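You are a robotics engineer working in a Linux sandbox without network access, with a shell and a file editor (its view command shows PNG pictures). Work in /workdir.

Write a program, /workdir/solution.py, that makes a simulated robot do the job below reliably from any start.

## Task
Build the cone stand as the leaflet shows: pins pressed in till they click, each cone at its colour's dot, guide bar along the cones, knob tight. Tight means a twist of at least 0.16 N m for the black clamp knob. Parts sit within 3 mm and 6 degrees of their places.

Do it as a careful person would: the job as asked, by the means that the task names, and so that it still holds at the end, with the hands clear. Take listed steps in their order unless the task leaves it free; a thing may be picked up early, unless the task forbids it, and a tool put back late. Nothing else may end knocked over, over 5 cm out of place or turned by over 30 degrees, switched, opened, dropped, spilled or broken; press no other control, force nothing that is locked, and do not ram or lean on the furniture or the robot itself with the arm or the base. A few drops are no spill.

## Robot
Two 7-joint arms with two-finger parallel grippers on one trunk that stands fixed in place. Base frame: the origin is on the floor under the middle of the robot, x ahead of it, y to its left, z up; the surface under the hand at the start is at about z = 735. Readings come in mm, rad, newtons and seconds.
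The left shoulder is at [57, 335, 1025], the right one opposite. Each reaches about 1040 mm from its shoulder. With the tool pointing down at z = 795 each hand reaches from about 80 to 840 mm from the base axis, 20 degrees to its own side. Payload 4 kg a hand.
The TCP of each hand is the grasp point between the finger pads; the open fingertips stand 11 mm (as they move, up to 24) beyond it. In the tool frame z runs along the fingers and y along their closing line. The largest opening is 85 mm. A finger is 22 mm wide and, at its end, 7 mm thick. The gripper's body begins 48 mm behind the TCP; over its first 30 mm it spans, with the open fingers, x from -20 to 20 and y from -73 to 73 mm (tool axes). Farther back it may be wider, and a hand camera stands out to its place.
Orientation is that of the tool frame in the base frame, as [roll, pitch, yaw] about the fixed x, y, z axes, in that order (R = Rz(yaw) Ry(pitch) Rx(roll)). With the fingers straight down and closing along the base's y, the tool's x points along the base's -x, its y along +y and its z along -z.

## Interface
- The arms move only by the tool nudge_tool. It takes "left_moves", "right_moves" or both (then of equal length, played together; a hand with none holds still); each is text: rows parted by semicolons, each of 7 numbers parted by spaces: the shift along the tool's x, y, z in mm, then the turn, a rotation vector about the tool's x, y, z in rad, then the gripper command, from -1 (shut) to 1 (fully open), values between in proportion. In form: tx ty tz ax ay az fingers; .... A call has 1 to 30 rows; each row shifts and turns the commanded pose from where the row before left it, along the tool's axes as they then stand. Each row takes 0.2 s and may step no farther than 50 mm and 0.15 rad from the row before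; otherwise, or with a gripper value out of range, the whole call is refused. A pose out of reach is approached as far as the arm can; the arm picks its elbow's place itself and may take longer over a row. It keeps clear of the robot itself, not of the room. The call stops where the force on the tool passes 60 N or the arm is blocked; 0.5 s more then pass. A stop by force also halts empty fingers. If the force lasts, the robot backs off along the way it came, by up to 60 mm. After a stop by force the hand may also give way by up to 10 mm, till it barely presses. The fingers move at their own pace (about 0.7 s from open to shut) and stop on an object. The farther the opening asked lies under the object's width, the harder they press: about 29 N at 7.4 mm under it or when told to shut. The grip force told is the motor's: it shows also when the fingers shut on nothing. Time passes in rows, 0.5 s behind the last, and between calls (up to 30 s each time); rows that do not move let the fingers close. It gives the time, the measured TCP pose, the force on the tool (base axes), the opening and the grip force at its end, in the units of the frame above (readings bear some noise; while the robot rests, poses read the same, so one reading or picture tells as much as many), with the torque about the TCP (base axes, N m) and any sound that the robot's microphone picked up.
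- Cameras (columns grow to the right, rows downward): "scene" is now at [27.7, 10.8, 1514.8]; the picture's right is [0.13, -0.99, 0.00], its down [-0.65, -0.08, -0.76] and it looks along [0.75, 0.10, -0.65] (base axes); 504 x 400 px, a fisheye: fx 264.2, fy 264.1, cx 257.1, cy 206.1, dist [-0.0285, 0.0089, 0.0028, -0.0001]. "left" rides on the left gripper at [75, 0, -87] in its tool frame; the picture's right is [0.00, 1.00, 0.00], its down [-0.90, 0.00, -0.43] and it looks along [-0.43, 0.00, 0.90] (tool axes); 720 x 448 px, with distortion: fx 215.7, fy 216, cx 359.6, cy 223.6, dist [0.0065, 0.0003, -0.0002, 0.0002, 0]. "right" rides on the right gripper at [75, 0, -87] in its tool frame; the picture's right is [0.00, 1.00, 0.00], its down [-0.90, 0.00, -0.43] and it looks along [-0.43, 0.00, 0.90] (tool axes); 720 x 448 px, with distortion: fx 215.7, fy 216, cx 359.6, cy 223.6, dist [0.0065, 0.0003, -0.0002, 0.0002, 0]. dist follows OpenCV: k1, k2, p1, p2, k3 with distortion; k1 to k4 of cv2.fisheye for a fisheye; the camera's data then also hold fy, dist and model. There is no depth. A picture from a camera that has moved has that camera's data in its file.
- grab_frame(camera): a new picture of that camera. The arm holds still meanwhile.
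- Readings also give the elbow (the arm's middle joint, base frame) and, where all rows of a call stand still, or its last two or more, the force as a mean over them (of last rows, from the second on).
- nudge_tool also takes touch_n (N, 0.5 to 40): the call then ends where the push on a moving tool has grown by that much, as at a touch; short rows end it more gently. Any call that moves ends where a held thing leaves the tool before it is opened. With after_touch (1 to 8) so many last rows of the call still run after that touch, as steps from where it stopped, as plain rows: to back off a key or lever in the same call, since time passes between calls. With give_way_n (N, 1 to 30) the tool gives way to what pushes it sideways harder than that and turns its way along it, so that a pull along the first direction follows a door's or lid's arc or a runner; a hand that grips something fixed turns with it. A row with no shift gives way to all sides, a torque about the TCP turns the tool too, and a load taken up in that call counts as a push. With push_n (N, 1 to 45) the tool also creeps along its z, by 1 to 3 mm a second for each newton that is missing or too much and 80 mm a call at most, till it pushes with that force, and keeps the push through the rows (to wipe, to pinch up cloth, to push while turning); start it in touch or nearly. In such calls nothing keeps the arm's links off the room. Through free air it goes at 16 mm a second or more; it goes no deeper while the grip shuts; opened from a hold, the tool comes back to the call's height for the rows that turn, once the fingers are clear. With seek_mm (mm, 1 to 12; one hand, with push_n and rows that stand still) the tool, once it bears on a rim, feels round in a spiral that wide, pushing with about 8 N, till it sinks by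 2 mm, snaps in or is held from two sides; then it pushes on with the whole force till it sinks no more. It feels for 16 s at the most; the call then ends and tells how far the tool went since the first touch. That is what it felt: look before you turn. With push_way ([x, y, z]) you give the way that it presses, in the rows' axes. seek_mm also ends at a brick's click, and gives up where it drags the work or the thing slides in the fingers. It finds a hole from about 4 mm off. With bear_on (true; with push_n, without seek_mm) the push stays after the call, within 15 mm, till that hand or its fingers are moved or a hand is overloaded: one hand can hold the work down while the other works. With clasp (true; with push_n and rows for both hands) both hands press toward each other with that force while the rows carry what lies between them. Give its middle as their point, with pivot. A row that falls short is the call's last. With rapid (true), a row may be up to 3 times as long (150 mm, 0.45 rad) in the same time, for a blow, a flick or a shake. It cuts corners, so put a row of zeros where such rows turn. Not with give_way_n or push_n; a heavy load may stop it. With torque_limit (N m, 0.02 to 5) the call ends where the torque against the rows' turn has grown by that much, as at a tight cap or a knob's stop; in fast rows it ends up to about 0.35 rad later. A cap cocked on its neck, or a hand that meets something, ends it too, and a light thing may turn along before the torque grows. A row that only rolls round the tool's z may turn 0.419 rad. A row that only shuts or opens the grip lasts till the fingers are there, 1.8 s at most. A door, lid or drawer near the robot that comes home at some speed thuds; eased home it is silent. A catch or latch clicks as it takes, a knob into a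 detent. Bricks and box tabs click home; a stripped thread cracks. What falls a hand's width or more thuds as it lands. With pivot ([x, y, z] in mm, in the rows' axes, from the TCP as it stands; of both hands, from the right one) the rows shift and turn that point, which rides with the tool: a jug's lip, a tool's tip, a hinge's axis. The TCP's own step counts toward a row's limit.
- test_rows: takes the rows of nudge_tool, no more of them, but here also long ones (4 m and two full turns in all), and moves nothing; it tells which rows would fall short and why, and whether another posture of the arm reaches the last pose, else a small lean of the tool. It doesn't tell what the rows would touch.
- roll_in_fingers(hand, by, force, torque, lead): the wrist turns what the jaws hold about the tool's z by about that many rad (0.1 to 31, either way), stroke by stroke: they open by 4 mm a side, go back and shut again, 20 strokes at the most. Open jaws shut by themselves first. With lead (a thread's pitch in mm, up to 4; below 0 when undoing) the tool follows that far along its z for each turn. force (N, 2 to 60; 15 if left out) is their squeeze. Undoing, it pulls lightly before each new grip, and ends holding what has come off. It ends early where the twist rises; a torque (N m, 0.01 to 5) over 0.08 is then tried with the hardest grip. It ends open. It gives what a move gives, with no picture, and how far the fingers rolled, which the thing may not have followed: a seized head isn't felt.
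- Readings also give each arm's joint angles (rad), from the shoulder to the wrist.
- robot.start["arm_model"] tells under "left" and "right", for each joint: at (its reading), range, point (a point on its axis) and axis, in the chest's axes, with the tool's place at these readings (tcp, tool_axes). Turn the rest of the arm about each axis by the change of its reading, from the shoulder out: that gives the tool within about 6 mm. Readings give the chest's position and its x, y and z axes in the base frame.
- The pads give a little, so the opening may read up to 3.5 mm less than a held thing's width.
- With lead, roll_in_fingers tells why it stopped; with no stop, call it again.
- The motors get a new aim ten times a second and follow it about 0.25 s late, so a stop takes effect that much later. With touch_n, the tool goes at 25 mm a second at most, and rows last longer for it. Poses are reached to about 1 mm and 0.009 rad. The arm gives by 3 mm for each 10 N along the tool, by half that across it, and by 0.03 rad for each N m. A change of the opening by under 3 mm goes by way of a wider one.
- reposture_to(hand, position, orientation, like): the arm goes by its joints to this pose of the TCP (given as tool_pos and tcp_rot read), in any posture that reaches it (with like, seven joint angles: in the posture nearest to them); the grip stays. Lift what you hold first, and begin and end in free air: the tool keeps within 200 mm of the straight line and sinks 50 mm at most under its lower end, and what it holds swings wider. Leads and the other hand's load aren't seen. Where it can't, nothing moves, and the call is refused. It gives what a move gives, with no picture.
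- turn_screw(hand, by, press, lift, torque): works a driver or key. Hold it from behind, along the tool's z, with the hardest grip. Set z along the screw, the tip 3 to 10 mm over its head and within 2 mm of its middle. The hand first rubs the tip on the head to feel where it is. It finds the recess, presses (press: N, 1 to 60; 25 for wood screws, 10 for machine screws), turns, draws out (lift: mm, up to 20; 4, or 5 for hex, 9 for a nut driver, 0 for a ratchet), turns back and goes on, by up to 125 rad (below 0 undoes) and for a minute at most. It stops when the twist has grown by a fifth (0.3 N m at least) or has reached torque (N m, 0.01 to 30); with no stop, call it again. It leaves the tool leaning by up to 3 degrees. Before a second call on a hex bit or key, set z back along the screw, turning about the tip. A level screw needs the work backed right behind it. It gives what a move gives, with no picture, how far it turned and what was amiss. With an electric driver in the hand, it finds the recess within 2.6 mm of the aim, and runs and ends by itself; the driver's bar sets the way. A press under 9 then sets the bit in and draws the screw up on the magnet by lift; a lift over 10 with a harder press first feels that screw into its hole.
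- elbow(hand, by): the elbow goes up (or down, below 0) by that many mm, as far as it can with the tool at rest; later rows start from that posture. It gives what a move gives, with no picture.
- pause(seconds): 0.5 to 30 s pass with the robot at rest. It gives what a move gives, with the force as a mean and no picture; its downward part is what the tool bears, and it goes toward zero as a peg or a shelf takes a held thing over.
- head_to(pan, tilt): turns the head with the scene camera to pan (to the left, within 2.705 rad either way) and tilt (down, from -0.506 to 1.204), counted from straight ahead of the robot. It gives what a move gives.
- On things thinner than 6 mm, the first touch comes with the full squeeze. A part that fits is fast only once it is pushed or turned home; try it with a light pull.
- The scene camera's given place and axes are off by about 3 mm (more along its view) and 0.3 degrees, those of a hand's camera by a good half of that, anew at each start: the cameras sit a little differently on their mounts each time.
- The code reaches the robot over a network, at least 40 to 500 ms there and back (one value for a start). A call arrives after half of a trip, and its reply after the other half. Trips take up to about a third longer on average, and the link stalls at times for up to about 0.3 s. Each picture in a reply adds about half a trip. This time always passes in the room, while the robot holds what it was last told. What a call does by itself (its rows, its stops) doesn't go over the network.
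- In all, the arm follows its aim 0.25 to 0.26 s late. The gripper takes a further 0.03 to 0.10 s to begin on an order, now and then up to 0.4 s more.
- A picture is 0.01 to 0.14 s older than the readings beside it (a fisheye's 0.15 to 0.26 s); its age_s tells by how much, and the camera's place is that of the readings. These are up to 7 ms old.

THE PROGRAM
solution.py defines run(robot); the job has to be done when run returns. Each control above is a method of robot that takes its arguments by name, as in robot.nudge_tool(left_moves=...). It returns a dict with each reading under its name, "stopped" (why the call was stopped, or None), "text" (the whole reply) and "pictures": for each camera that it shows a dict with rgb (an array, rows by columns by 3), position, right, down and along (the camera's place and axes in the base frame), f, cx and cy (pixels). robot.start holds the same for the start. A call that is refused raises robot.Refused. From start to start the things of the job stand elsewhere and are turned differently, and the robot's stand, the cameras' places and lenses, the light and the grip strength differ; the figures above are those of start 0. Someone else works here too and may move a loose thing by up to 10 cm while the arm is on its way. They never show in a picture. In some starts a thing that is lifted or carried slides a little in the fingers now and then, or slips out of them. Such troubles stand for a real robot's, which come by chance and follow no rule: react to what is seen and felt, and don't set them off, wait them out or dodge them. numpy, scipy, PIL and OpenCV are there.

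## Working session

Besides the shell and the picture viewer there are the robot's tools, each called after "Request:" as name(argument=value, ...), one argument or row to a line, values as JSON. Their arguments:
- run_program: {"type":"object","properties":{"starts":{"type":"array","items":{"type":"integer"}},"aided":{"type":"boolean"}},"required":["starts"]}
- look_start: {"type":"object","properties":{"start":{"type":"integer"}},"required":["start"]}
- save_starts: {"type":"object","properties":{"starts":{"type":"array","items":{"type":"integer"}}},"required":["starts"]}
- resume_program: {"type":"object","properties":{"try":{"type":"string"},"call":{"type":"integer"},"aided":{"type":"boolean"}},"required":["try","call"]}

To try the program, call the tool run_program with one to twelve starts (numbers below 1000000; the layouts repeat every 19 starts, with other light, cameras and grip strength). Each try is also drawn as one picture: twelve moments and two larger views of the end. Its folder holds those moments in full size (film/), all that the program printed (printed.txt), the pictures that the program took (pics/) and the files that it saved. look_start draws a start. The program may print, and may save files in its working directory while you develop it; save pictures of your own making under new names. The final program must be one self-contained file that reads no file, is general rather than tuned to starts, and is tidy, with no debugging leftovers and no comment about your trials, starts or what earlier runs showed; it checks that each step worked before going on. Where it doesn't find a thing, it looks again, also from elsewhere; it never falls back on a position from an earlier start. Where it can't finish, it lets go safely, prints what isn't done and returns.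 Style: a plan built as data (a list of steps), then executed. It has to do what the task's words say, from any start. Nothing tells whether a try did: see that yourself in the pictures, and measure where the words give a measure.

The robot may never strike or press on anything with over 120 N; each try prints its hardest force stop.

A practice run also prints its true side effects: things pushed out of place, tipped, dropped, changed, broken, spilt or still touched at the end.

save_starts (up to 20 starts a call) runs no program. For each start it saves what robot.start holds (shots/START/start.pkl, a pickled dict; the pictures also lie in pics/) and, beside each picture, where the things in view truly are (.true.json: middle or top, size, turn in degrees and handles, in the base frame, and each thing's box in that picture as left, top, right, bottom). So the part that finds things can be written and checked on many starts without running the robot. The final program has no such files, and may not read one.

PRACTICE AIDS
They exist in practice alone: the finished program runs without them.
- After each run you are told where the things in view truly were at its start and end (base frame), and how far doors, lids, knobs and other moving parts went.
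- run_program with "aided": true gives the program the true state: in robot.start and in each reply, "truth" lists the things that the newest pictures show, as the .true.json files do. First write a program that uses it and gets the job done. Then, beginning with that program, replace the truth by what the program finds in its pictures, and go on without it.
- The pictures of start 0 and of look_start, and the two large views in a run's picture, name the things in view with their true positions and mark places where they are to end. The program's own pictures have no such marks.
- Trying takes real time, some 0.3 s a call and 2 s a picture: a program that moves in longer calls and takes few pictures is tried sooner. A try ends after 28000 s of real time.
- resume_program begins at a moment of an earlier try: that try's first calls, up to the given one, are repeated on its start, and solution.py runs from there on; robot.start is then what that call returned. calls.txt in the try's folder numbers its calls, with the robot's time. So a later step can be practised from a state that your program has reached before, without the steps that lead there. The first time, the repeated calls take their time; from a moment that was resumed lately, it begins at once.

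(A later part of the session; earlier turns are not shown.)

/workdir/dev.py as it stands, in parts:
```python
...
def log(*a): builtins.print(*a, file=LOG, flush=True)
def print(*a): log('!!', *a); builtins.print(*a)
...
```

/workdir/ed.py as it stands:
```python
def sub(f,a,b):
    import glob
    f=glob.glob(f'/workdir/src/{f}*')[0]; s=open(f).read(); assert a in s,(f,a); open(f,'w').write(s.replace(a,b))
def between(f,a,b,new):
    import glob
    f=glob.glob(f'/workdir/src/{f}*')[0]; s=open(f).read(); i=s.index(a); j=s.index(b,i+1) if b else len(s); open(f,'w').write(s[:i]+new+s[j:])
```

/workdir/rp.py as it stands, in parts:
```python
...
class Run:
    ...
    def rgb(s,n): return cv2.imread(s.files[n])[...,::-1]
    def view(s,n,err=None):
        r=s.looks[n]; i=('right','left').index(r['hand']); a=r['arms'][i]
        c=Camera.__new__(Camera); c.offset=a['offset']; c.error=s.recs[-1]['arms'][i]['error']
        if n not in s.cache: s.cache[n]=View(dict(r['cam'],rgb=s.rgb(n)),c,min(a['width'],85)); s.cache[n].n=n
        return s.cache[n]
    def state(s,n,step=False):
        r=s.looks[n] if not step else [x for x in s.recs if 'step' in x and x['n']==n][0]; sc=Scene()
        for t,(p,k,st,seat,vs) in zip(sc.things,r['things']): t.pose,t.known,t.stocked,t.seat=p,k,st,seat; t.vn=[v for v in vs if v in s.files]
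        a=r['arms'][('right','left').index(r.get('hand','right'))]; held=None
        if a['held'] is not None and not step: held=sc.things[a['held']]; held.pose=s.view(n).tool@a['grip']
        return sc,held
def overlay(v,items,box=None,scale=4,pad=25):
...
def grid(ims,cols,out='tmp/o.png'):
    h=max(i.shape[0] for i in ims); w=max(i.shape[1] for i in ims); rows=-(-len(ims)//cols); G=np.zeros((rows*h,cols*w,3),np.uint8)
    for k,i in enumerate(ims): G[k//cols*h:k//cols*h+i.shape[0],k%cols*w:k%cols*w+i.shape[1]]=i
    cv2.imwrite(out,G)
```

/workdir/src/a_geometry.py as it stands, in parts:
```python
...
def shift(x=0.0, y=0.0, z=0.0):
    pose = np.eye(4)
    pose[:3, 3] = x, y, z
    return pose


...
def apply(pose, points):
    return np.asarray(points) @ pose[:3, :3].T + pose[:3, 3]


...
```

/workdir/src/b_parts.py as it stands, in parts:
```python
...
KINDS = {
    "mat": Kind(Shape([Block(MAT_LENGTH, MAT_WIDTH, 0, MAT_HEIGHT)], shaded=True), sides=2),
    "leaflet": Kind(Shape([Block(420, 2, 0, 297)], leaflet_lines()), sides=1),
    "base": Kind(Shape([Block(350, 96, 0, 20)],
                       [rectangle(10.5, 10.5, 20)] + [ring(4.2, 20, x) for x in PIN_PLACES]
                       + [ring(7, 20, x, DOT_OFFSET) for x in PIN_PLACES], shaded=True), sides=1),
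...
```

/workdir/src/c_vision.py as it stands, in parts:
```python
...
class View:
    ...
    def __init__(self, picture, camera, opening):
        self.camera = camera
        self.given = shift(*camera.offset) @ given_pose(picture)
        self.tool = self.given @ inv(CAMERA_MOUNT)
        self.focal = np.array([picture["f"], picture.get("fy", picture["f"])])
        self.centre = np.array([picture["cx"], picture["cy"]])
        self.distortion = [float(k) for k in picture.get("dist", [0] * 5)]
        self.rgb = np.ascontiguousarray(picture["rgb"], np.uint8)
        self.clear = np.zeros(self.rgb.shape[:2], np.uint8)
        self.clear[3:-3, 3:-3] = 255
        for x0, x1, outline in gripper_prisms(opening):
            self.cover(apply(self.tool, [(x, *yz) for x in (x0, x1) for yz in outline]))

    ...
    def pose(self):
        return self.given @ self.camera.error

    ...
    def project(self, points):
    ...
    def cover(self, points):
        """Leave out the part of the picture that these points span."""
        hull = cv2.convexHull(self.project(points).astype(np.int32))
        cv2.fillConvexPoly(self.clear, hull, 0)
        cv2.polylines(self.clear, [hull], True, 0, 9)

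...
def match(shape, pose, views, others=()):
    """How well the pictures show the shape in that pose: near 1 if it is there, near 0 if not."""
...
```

View /workdir/tmp/o.png

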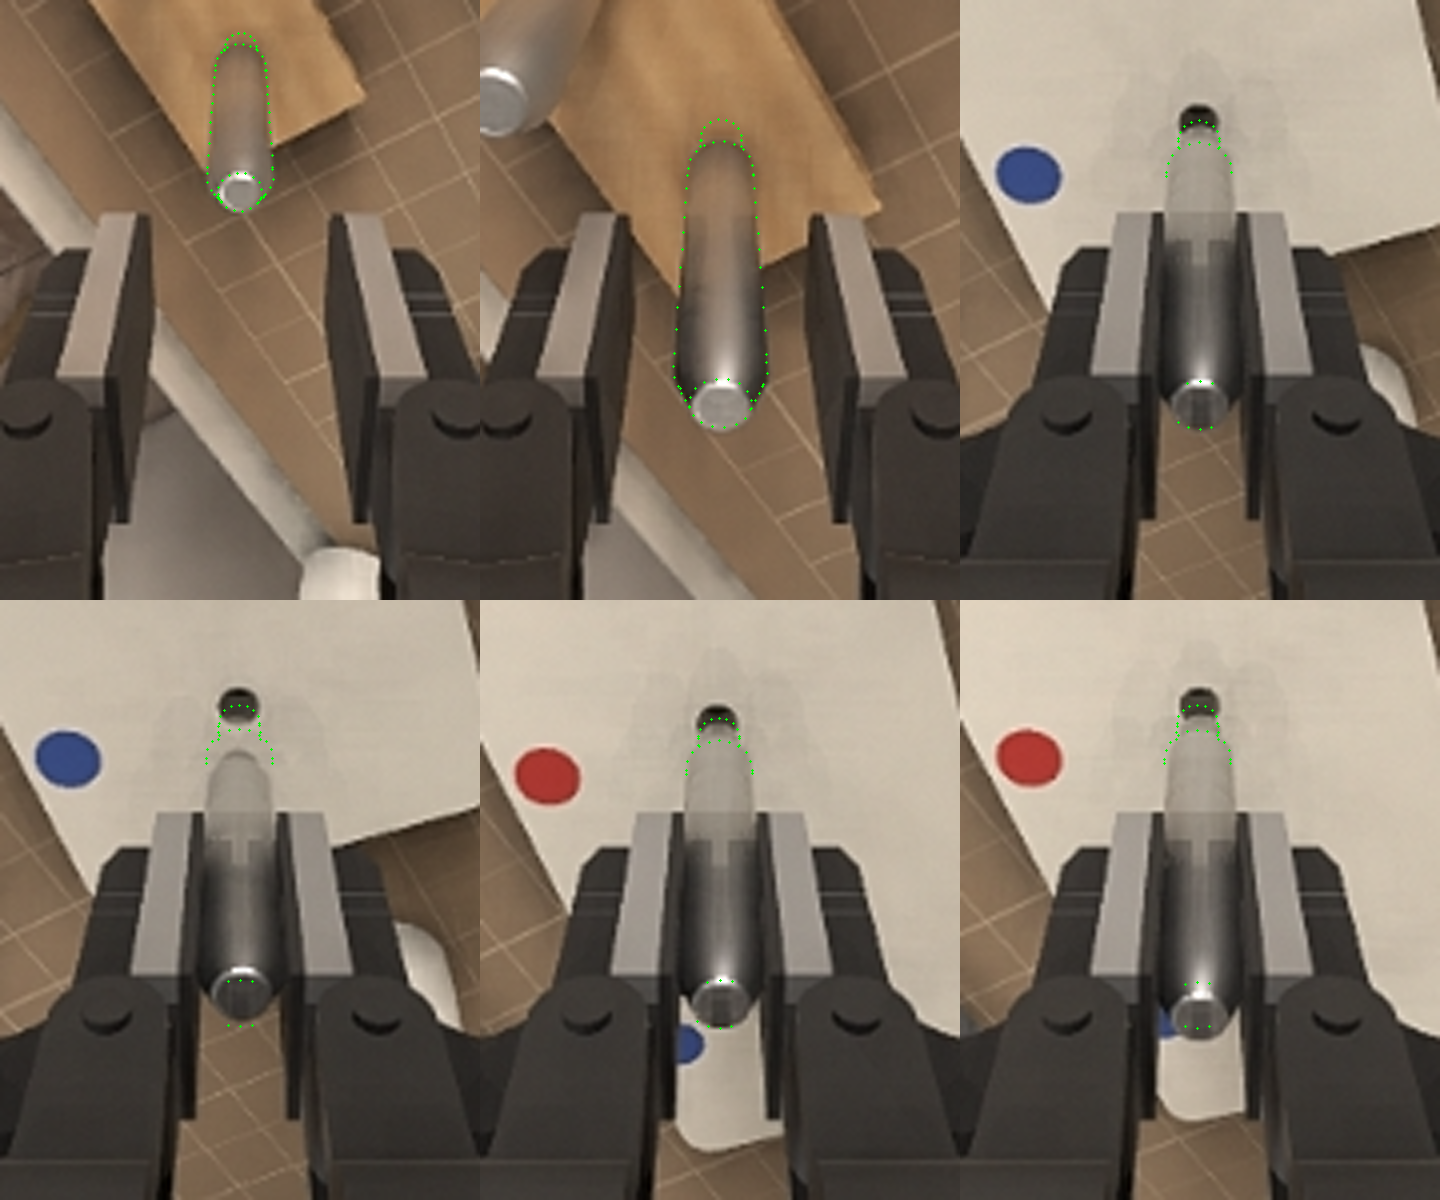

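```bash
cd /workdir && cat > lg.sh <<'E'
#!/bin/bash
# lg.sh RUN FROM TO : log lines between call numbers, without plain repostures
awk -v a=$2 -v b=$3 '/^   [0-9]+ /{n=$1} n>=a && n<=b' runs/$1/log.txt | grep -v -E "${4:-first_move|repost|look (left|right)}" | sed -e 's/stopped in row/STOP/; s/ (right hand)//; s/ (left hand)//; s/: the force on the tool changed//; s/  */ /g' | cut -c1-170
E
chmod +x lg.sh; ./lg.sh 010_start22 38 110; echo; ./lg.sh 010_start24 38 112
```

```text
 confirm pin True [360.2 108. 786. ] t0.0 0.52
 46 +3.4 r rows13 [ 0. 0. 52.] g26 touch_n=4.5 @[360. 107.7 817.3] F[ 0.7 0.5 -0.3] w26.2/0.1 
 confirm pin True [360.3 108.1 786. ] t0.0 0.55
 48 +2.3 r rows2 [0. 0. 0.] g0 @[359.7 107.6 817.3] F[ 1.1 0.6 -0.2] w11.9/32.8 
 49 +1.9 r rows5 [ 0. 0. -52.] g0 @[361.1 108.1 869.3] F[ 0. -1.3 -0.4] w11.9/33.3 
 held_pose pin d[-1.8 -0. 9.8] 0.4 0.40 [538.2 110.3 796.3] t0.5
 confirm_base True [547.1 -23.5 751. ] t0.0 h93.5 ERR [ 0.1 -0.5 0. ] t0 h94.0 0.80
 held_pose pin d[-0.5 0.1 -5.9] 0.8 0.31 [539.1 110.8 812.1] t0.6
 confirm_base True [547.3 -23.4 751. ] t0.0 h93.5 ERR [ 0.3 -0.4 0. ] t0 h94.0 0.80
 held_pose pin d[-1.2 -0.2 1.1] 3.9 0.54 [539.2 112.2 805.5] t4.1
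 confirm_base True [547.3 -23.4 751. ] t0.0 h93.5 ERR [ 0.3 -0.4 0. ] t0 h94.0 0.77
 held_pose pin d[-1.4 -0.2 9.6] 1.1 0.36 [538.3 109.8 797. ] t1.2
 confirm_base True [547.3 -23.7 751. ] t0.0 h93.5 ERR [ 0.3 -0.7 0. ] t0 h94.0 0.77
 held_pose pin d[1.4 0.4 3.8] 12.5 0.45 [536.8 110.9 802.5] t12.3
 confirm_base True [547.5 -23.1 751. ] t0.0 h93.6 ERR [ 0.5 -0.1 0. ] t0 h94.0 0.92
 64 +3.2 r rows7 [ 2.6 0. 24.9] g0 touch_n=4.5 @[548. 110.2 829.4] F[ 0.3 0.2 -0.1] w11.9/33.2 STOP 7
 65 +2.0 r rows6 [0.8 0. 8.1] g0 touch_n=24 @[548. 110.5 829.2] F[-0.7 -2.3 11.4] w11.9/32.4 
 67 +1.4 r rows2 [0. 0. 0.] g26 @[548.4 111. 829.1] F[ 1. -0.5 -0.4] w25.7/0.0 
 68 +1.2 r rows2 [ -3.8 -0.3 -21.6] g26 @[545.9 109.6 852.3] F[0.1 0.4 1. ] w25.7/0.1 
 77 +2.0 l rows2 [0. 0. 0.] g0 @[551.2 110.6 853.9] F[-1.3 0.8 0.2] w0.0/23.8 
 78 +4.5 l rows18 [ 7.5 -1.8 35.2] g0 touch_n=36 @[550.7 110.8 816.2] F[ 0.5 -0.3 -0.3] w0.0/23.0 
 79 +1.4 l rows3 [ -7.5 1.8 -35.2] g0 @[550.5 109.3 851.4] F[0. 0.2 0.2] w0.0/23.1 
 80 +1.8 l rows2 [0. 0. 0.] g54 @[550.5 109.4 851.6] F[ 0.2 -0.6 1. ] w53.7/0.0 
!! pin at +135 mm: the pin didn't click
 81 +5.4 l rows2 [0. 0. 0.] g26 @[550.5 109.4 851.6] F[0.4 0. 0.3] w25.5/0.1 
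 find pin False [538.1 111.2 780.3] t12.4 0.00
!! pin at +135 mm: the pin is not where it was
 86 +1.8 l rows2 [0. 0. 0.] g85 @[488.1 41.5 955.1] F[0.3 0. 0.3] w85.4/0.1 
 find pin False [538.1 111.2 780.3] t12.4 0.00
 95 +1.8 r rows2 [0. 0. 0.] g85 @[ 426.2 -382.6 1000.1] F[-0.1 0.3 -0.4] w85.4/0.0 

 confirm pin True [260.6 204.1 786. ] t0.0 0.53
 41 +4.5 l rows13 [ 0. 0. 52.] g26 touch_n=4.5 @[259.9 203.6 816.5] F[0.5 0.4 0.2] w25.4/0.1 
 confirm pin True [260.3 204. 786. ] t0.0 0.62
 43 +1.5 l rows2 [0. 0. 0.] g0 @[260. 203.5 816.7] F[-0.8 -0.3 -0.5] w12.0/26.6 
 44 +1.7 l rows5 [ 0. 0. -52.] g0 @[261. 204.3 869.3] F[-0.2 0.2 -1.3] w12.0/26.7 
 held_pose pin d[-1.7 -0. 8.9] 0.3 0.43 [481.2 209. 796.6] t0.4
 confirm_base True [482.1 73.1 751. ] t0.0 h90.1 ERR [0.1 0.1 0. ] t0 h90.0 0.92
 held_pose pin d[ 2.7 -0.1 -4.4] 4.5 0.34 [482.7 206.9 810.6] t4.6
 confirm_base True [482. 73. 751.] t0.0 h90.1 ERR [0. 0. 0.] t0 h90.0 0.92
 held_pose pin d[-0.5 -0. -4.3] 5.2 0.61 [482.2 207.4 810.7] t5.3
 confirm_base True [482.1 73.3 751. ] t0.0 h90.2 ERR [0.1 0.3 0. ] t0 h90.0 0.92
 held_pose pin d[3.1 0.1 1. ] 6.6 0.35 [482.1 207.5 805.5] t6.7
 confirm_base True [482. 73.2 751. ] t0.0 h90.1 ERR [0. 0.2 0. ] t0 h90.0 0.91
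 held_pose pin d[-1.4 -0. 9.3] 0.6 0.36 [481.7 208.4 797. ] t0.8
 confirm_base True [481.9 73.4 751. ] t0.0 h90.1 ERR [-0.1 0.4 0. ] t0 h90.0 0.92
 57 +2.0 l rows7 [-2.4 0. 24.9] g0 touch_n=4.5 @[479.5 211.3 828.3] F[-0.6 1.1 0.1] w12.0/26.6 STOP 5 
 58 +8.3 l rows6 [0. 0. 0.] g0 push_n=9 seek_mm=4 @[477.6 214.4 821.9] F[0. 0.5 0.9] w12.0/26.7 STOP 6: it sank and bears again, or is the left tool went since the first 
 60 +2.7 l rows10 [-1.5 0.1 14.5] g0 touch_n=24 @[479. 213. 815.2] F[-3.4 -1.6 16.7] w12.0/26.6 heard: snap
 62 +1.3 l rows2 [0. 0. 0.] g26 @[479. 212.8 815.2] F[ 0.8 0.2 -0.3] w25.6/0.0 
 63 +1.1 l rows2 [ 3.3 0.1 -21.7] g26 @[478.9 212. 834.7] F[ 0. -0.2 -0.5] w25.6/0.1 
 confirm_base True [482.1 73.3 751. ] t0.0 h90.1 ERR [0.1 0.3 0. ] t0 h90.0 0.91
 confirm_seated pin False [482.4 207.3 785.6] t8.3 0.54 off [ 3.4 -5.5 2. ]
 68 +1.7 l rows2 [0. 0. 0.] g85 @[482.3 207.2 896.1] F[-0.5 0. -0.9] w84.8/0.0 
 confirm_base True [482.4 73.3 751. ] t0.0 h90.1 ERR [0.4 0.3 0. ] t0 h90.0 0.90
 confirm_seated pin False [482.1 207.9 786.9] t6.3 0.50 off [ 2.2 -3.9 3.2]
 confirm_base True [482.2 73.3 751. ] t0.0 h90.1 ERR [0.2 0.3 0. ] t0 h90.0 0.93
 confirm_seated pin False [481.5 208.4 786.9] t5.0 0.51 off [ 1.1 -2.7 3. ]
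!! pin at +135 mm: the pin doesn't sit in its place
 72 +6.8 l rows2 [0. 0. 0.] g26 @[482.2 208.2 896.8] F[ 0.5 0.6 -0.8] w26.4/0.2 
 confirm pin True [483.5 209.3 785.7] t7.3 0.52
 77 +3.5 l rows14 [-6.7 0. 51.9] g26 touch_n=4.5 @[479.1 211.4 816.8] F[0.6 0.3 0.5] w26.4/0.0 
 confirm pin True [482.7 208.9 785.3] t7.2 0.58
 79 +1.6 l rows2 [0. 0. 0.] g0 @[478.6 210.2 817.4] F[-0.1 -3.5 0.9] w12.0/27.2 
 80 +1.7 l rows5 [ 6.7 0. -51.9] g0 @[477.3 210.7 863.5] F[ 0. -4. -10.1] w12.0/26.8 
!! pin at +135 mm: the pin is not to be seen between the fingers
!! pin at +135 mm: the pin is not to be seen between the fingers
 held_pose pin d[ 0.6 1.5 10.9] 10.8 0.23 [477.8 211.3 793.9] t11.2
 confirm_base False [482.2 73.3 751. ] t0.0 h90.1 ERR [ 3.2 -5.7 -9. ] t3 h91.0 0.10
!! pin at +135 mm: the base is not where it was
 find base True [480.5 105. 751. ] t0.0 h91.1 ERR [ 0.5 -0. 0. ] t0 h91.0 0.91
 find blue cone True [460.1 426. 765.4] t94.0 ERR [ 0.1 -2. 0.4] t94 0.74
 held_pose pin d[ 0.9 -0.7 -0. ] 0.0 0.30 [479.7 240.3 806.3] t0.1
 confirm_base True [479.9 104.7 751. ] t0.0 h91.0 ERR [-0.1 -0.3 0. ] t0 h91.0 0.92
 96 +2.2 l rows7 [-4.8 0. 24.5] g0 touch_n=4.5 @[470.8 242.6 828.9] F[-0.7 -0.4 1. ] w12.0/26.4 STOP 7 
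 97 +2.2 l rows8 [-2.1 0. 10.8] g0 touch_n=24 @[473.4 241.6 828.3] F[-2.1 1.7 19.8] w12.0/26.8 
 99 +1.2 l rows2 [0. 0. 0.] g26 @[473.5 241.7 828.5] F[-0.3 0.2 -1.1] w25.7/0.0 
 100 +1.1 l rows2 [ 2. -0.1 -19.4] g26 @[471.5 242.2 848.7] F[0.2 0.6 0.3] w25.7/0.0 
 103 +1.3 l rows2 [0. 0. 0.] g0 @[479. 238.9 861.8] F[-0.5 0. 0.3] w0.0/22.2 
 104 +4.3 l rows18 [-0.5 0.1 36. ] g0 touch_n=36 @[479.2 239.7 825.5] F[ 0.4 -0.4 0.7] w0.0/21.7 
 105 +1.3 l rows3 [ 0.5 -0.1 -36. ] g0 @[480.6 238.2 863.3] F[-0.1 0.1 -0.1] w0.0/22.1 
 106 +1.6 l rows2 [0. 0. 0.] g54 @[480.7 238.3 863. ] F[-0.3 -0.6 -0.5] w54.2/0.0 
!! pin at +135 mm: the pin didn't click
 107 +4.8 l rows2 [0. 0. 0.] g26 @[480.7 238.3 863. ] F[ 0.1 -0.8 0.2] w26.3/0.1 
 find pin False [480. 239.3 786.8] t0.8 0.00
!! pin at +135 mm: the pin is not where it was
!! Not done: pin at +135 mm; pin at +55 mm
!! clock 271.6 real 546
```

```bash
cd /workdir && cat > a.py <<'E'
from rp import *
ims=[]
for d in (20,22,24,31):
    R=Run(f'010_start{d}'); ns=[n for n in R.looks if R.state(n)[1]]; n=ns[0]; print(d,ns)
    sc,t=R.state(n); v=R.view(n); p=[k for k in R.looks if k<n][-1]
    v.rgb=v.rgb.copy(); e=cv2.morphologyEx(v.clear,cv2.MORPH_GRADIENT,np.ones((2,2)))>0; v.rgb[e,0]=200
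    ims.append(overlay(v,[(t.shape,t.pose)],(330,205,390,325),6))
for d,n in ((24,65),(24,69),(24,71),(20,76)):
    R=Run(f'010_start{d}'); sc,_=R.state(n); v=R.view(n); ims.append(overlay(v,[(KINDS['pin'].shape,sc.base.pose@shift(135,0,6))],(330,175,390,275),6))
grid(ims,4)
E
python a.py
```

```text
20 [55, 62, 66, 68, 89, 97, 99, 105, 111]
22 [53, 55, 57, 59, 63, 129, 131, 133, 138, 140, 142, 144, 146, 152, 154]
24 [48, 50, 52, 54, 56, 82, 83, 84, 87, 89, 91, 94]
31 [53, 55, 62, 124, 125, 126]
```

View /workdir/tmp/o.png

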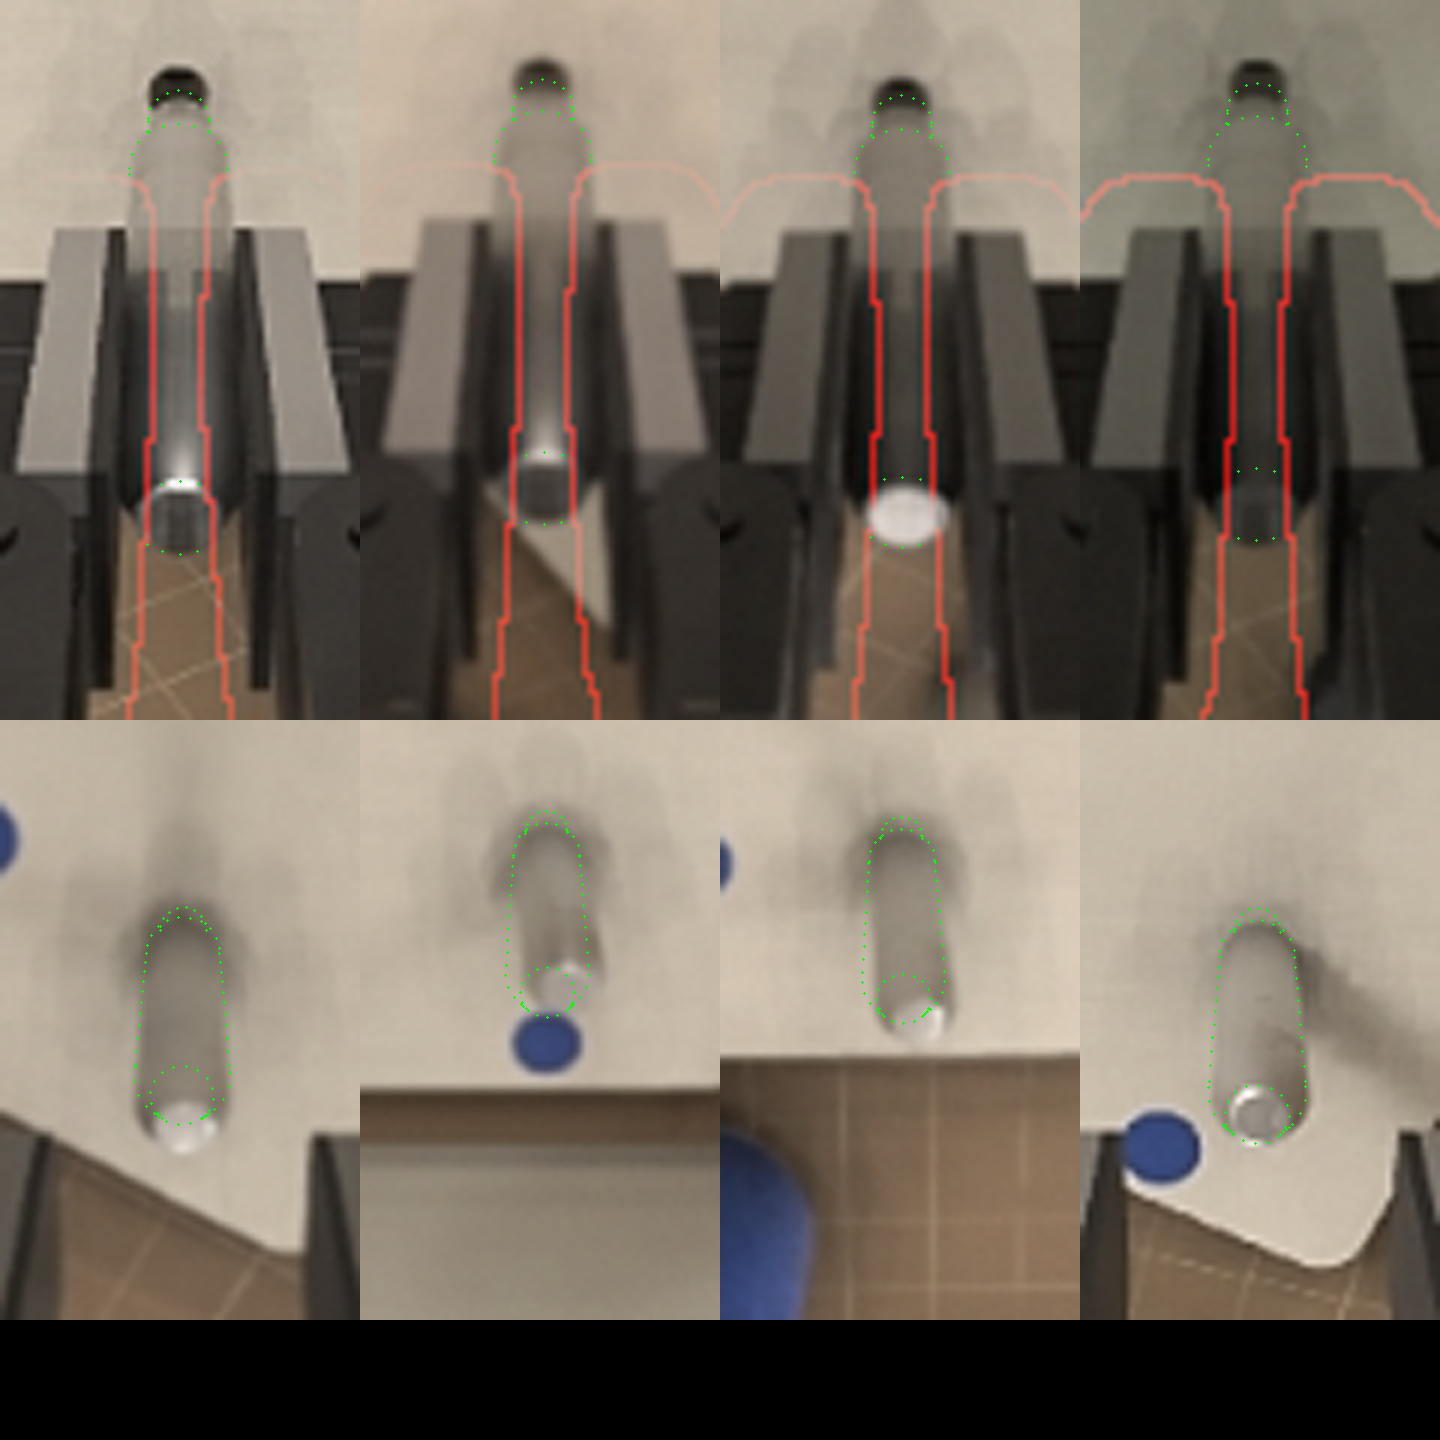

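```bash
cd /workdir && cat > e1.py <<'E'
from ed import *
sub('c_','''            self.cover(apply(self.tool, [(x, *yz) for x in (x0, x1) for yz in outline]))''','''            self.cover(apply(self.tool, [(x, *yz) for x in (x0, x1 - 1.5) for yz in outline]))''')
sub('c_','''        hull = cv2.convexHull(self.project(points).astype(np.int32))
        cv2.fillConvexPoly(self.clear, hull, 0)
        cv2.polylines(self.clear, [hull], True, 0, 9)''','''        hull = cv2.convexHull(np.rint(self.project(points)).astype(np.int32))
        cv2.fillConvexPoly(self.clear, hull, 0)
        cv2.polylines(self.clear, [hull], True, 0, 4)''')
E
python e1.py; cat > a.py <<'E'
from rp import *
np.set_printoptions(precision=2)
ims=[]
for d,ns in ((20,(55,89)),(22,(53,55,57,59,63)),(24,(48,50,52,54,56)),(31,(53,55))):
    R=Run(f'010_start{d}'); g=None
    for n in ns:
        sc,t=R.state(n); v=R.view(n)
        if g is None or d==20: g=inv(v.tool)@t.pose
        p=v.tool@g
        print(d,n,round(p[2,3]-761),np.array([match(t.shape,p@shift(z=-s),[v]) for s in range(-4,19,2)]))
    for n in (ns[0],ns[0]-6 if d in(20,22,24) else 47,17 if 17 in R.looks else 16):
        if n not in R.looks: n=max(k for k in R.looks if k<n)
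        v=R.view(n); v.rgb=v.rgb.copy(); e=cv2.morphologyEx(v.clear,cv2.MORPH_GRADIENT,np.ones((2,2)))>0; v.rgb[e]=(255,0,0)
        if d in(20,24): ims.append(overlay(v,[],(200,215,520,448),1.5))
grid(ims,3)
E
python a.py
```

```text
20 55 7 [0.14 0.29 0.37 0.18 0.26 0.41 0.39 0.29 0.24 0.21 0.22 0.21]
20 89 8 [0.06 0.27 0.42 0.21 0.27 0.44 0.38 0.26 0.2  0.22 0.23 0.19]
22 53 8 [0.18 0.31 0.36 0.33 0.28 0.43 0.38 0.31 0.29 0.27 0.25 0.22]
22 55 18 [0.24 0.34 0.34 0.31 0.16 0.25 0.17 0.13 0.18 0.22 0.25 0.24]
22 57 12 [0.21 0.33 0.35 0.31 0.25 0.43 0.38 0.33 0.29 0.25 0.25 0.21]
22 59 13 [0.23 0.32 0.39 0.32 0.2  0.28 0.14 0.1  0.12 0.18 0.24 0.24]
22 63 22 [0.34 0.48 0.52 0.4  0.27 0.26 0.21 0.12 0.05 0.03 0.07 0.09]
24 48 7 [0.22 0.37 0.53 0.3  0.31 0.4  0.37 0.28 0.27 0.24 0.24 0.21]
24 50 17 [0.26 0.43 0.52 0.19 0.11 0.22 0.23 0.22 0.26 0.25 0.3  0.24]
24 52 13 [0.21 0.38 0.54 0.39 0.34 0.41 0.36 0.27 0.27 0.23 0.21 0.14]
24 54 9 [0.26 0.41 0.54 0.2  0.18 0.26 0.29 0.26 0.3  0.29 0.31 0.24]
24 56 10 [0.17 0.35 0.58 0.42 0.34 0.38 0.31 0.26 0.28 0.23 0.2  0.14]
31 53 8 [0.11 0.25 0.19 0.05 0.17 0.29 0.25 0.25 0.24 0.18 0.18 0.12]
31 55 9 [0.23 0.37 0.29 0.01 0.02 0.11 0.08 0.13 0.19 0.2  0.26 0.24]
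```

View /workdir/tmp/o.png

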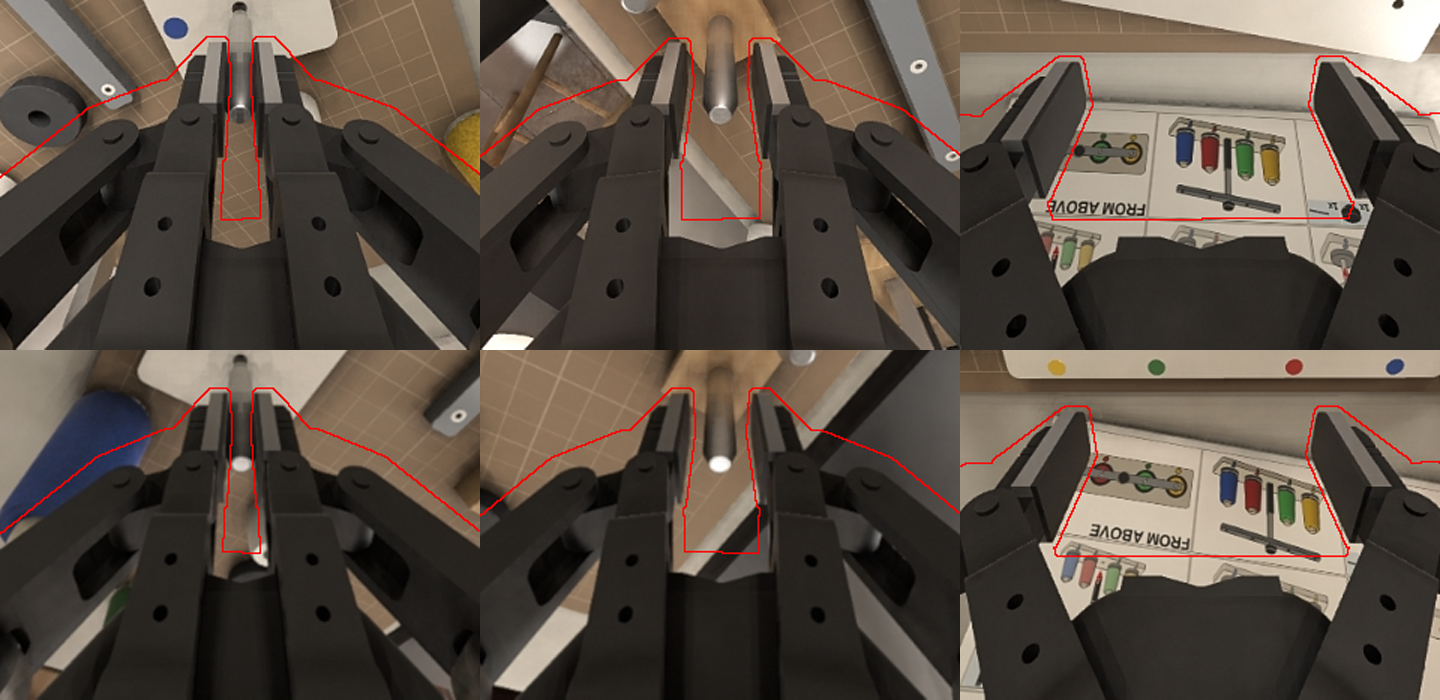

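```bash
cd /workdir && ./lg.sh 010_start22 112 162 'look (left|right)|confirm_base|held_pose' | cut -c1-150 | grep -v -E "repost e\[ ?-?0\.[0-9]? +-?0\.[0-9]? +-?0\.[0-9]? ?\] dj0.0"; echo; ./lg.sh 010_start31 53 124 | cut -c1-150 | grep -v confirm_base
```

```text
 find pin False [538.1 111.2 780.3] t12.4 0.00
 first_move pin [360.2 15.7 786. ] 0.0 right z[ -0. -0. -10.] x[ 5. 8.7 -0. ]
 first_move pin [360.2 61.7 786. ] 0.0 right z[ -0. -0. -10.] x[ 5. 8.7 -0. ]
 first_move pin [360.2 153.7 786. ] 0.0 right z[ -0. -0. -10.] x[ 5. 8.7 -0. ]
 first_move pin [360.2 153.7 786. ] 0.0 right z[ -0. -0. -10.] x[ 5. 8.7 -0. ]
 113 +12.2 r rows2 [0. 0. 0.] g26 @[ 290.3 -482.3 1034.9] F[-0.3 0.2 0.9] w26.0/0.0 
 116 +3.0 r repost e[-0.2 -0.1 -0.5] dj0.14 j7=0.1 @[ 313.7 -270.5 985.7] F[-0.2 0.3 1.1] w26.0/0.1 
 confirm pin True [360.5 153.8 786. ] t0.0 0.60
 first_move pin [360.5 153.8 786. ] 0.0 right z[ -0. -0. -10.] x[ 5. 8.7 -0. ]
 122 +3.5 r rows13 [ 0. 0. 52.] g26 touch_n=4.5 @[359.7 154.9 817.3] F[-1.3 -0.1 0.1] w26.0/0.1 
 confirm pin True [360.3 154. 786. ] t0.0 0.59
 124 +2.1 r rows2 [0. 0. 0.] g0 @[360. 154.7 817.8] F[-0.2 0.4 -0.3] w12.0/33.1 
 125 +1.8 r rows5 [ 0. 0. -52.] g0 @[359.3 154.5 870.2] F[-0.6 0.4 -0.3] w12.0/33.2 
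 134 +2.8 r rows7 [ 0.4 0. 25. ] g0 touch_n=4.5 @[540. 114. 823.9] F[ 0.8 0.4 -3.1] w12.0/32.7 STOP 7
 135 +2.6 r rows9 [ 0.2 -0. 13. ] g0 touch_n=24 @[540.4 115. 821.3] F[-2.1 -1.5 10.9] w12.0/32.9 
!! pin at +135 mm: the right arm fell short
 136 +1.2 r rows2 [ -1.4 0.8 -19.6] g0 @[542.6 112.4 834.7] F[0.4 0. 2. ] w12.0/33.1 
 141 +2.2 r repost e[0.4 0.2 0.5] dj0.20 j7=0.2 @[537.8 109.1 841.3] F[-0.1 -1. 0. ] w12.0/33.0 
 147 +2.7 r rows7 [-1.4 0. 25. ] g0 touch_n=4.5 @[537.7 111.2 829.7] F[-0.1 0.2 1.4] w12.0/32.8 STOP 6
 148 +3.0 r rows11 [-0.9 -0. 15.9] g0 touch_n=24 @[540. 114.3 829.4] F[-2.3 -0.5 18.6] w12.0/32.6 
!! pin at +135 mm: the right arm fell short
 149 +1.2 r rows2 [ -2.7 0.4 -14.6] g0 @[537.6 108.1 829.3] F[-0.9 2.2 0.6] w11.7/32.8 
 156 +2.4 r rows7 [-0.7 0. 25. ] g0 touch_n=4.5 @[540.2 112.4 828.6] F[-0.2 -0.2 -0.7] w11.7/32.9 STOP 7
 157 +2.5 r rows8 [-0.3 0. 11. ] g0 touch_n=24 @[539.8 113.1 822.3] F[-2.5 -0.8 7.2] w11.7/32.9 
 159 +1.4 r rows2 [0. 0. 0.] g26 @[539.8 113.1 822.2] F[0.5 0.1 0.9] w25.7/0.1 
 160 +1.4 r rows3 [ 0.3 0.4 -25.1] g26 @[539.7 112.6 848.2] F[-1.2 -0.9 -0.5] w25.7/0.1 

 held_pose pin d[-0.6 0. 0.8] 3.7 0.50 [ 590.8 -194.5 805.1] t3.8
 held_pose pin d[ 0.7 -0.4 0.1] 2.9 0.46 [ 591.4 -193.6 806.2] t3.0
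 57 +1.5 r rows7 [ 2.9 0. 24.8] g0 touch_n=4.5 @[ 591.3 -194.5 828.9] F[ 0.5 -0.1 1.8] w11.9/32.4 STOP 5
 58 +17.2 r rows6 [0. 0. 0.] g0 push_n=9 seek_mm=4 @[ 590.3 -197.3 827.1] F[ 4.5 -4. 7.7] w11.7/32.6 the right tool went since the first touch: [-1.1,
!! pin at +135 mm: the pin didn't go in
 60 +0.7 r rows1 [ 1.7 -0.4 -11.3] g0 @[ 591. -194.7 838.4] F[-0.1 0.3 0. ] w11.7/32.9 
 held_pose pin d[-2.1 0.3 -0. ] 0.0 0.31 [ 590.4 -197.4 806.3] t0.1
 64 +1.5 r rows7 [ 2.9 0. 24.8] g0 touch_n=4.5 @[ 591.8 -192.1 827.1] F[ 0.7 -0.6 -0.3] w11.7/33.1 STOP 5
 65 +10.6 r rows6 [0. 0. 0.] g0 push_n=9 seek_mm=4 @[ 596. -189.5 820.6] F[0.2 0.3 0.5] w11.9/32.8 STOP 6: it sank and bears again, or i the right too
 67 +2.4 r rows9 [ 1.2 0.4 12.6] g0 touch_n=24 @[ 596.9 -188.1 819.8] F[-2.8 1.1 18. ] w11.6/33.0 
 69 +1.2 r rows2 [0. 0. 0.] g26 @[ 596.8 -188.1 819.7] F[ 0.8 -0.6 0.2] w25.6/0.1 
 70 +0.9 r rows2 [ -7.7 -2.6 -17.2] g26 @[ 591.9 -192.3 838.1] F[-0.4 0.6 0.2] w25.6/0.1 
 75 +1.3 r rows2 [0. 0. 0.] g0 @[ 594.9 -192. 862.2] F[ 0.4 -0.1 0.4] w0.1/26.8 
 76 +4.2 r rows18 [ 0.2 1.4 36. ] g0 touch_n=36 @[ 603.6 -190.3 849.9] F[ 2.4 1. 32.2] w0.1/23.4 
!! pin at +135 mm: the right arm fell short
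 77 +0.9 r rows2 [ -7.8 -1.1 -12.9] g0 @[ 590.8 -193.7 846.7] F[ 0.7 -0.9 11.4] w0.1/22.9 heard: snap
 78 +5.3 r rows2 [0. 0. 0.] g26 @[ 590.6 -194.5 846.8] F[-0.1 0.4 0.2] w26.3/0.1 
 find pin False [ 594.6 -189.6 787.8] t2.3 0.00
!! pin at +135 mm: the pin is not where it was
 83 +1.6 r rows2 [0. 0. 0.] g85 @[ 544.4 -259.3 955.3] F[0.4 0. 0.4] w85.3/0.0 
 find pin False [ 594.6 -189.6 787.8] t2.3 0.00
 find pin False [ 594.6 -189.6 787.8] t2.3 0.00
 108 +10.9 r rows2 [0. 0. 0.] g26 @[ 268.5 -531.2 1035. ] F[0.6 0.6 0.6] w25.8/0.2 
 confirm pin True [410.4 11.5 786. ] t0.0 0.50
 117 +3.2 r rows13 [ 0. 0. 52.] g26 touch_n=4.5 @[410.3 11.7 817.3] F[-0.1 -0.9 0.7] w25.8/0.0 
 confirm pin True [410.5 11.5 786. ] t0.0 0.58
 119 +1.4 r rows2 [0. 0. 0.] g0 @[410.2 11.6 817.1] F[0.7 0.6 0.7] w12.0/33.0 
 120 +1.8 r rows5 [ 0. 0. -52.] g0 @[410.2 11.1 869.9] F[ 0.3 -0.2 -0.2] w12.0/33.0 
!! pin at +135 mm: the pin is not to be seen between the fingers
```

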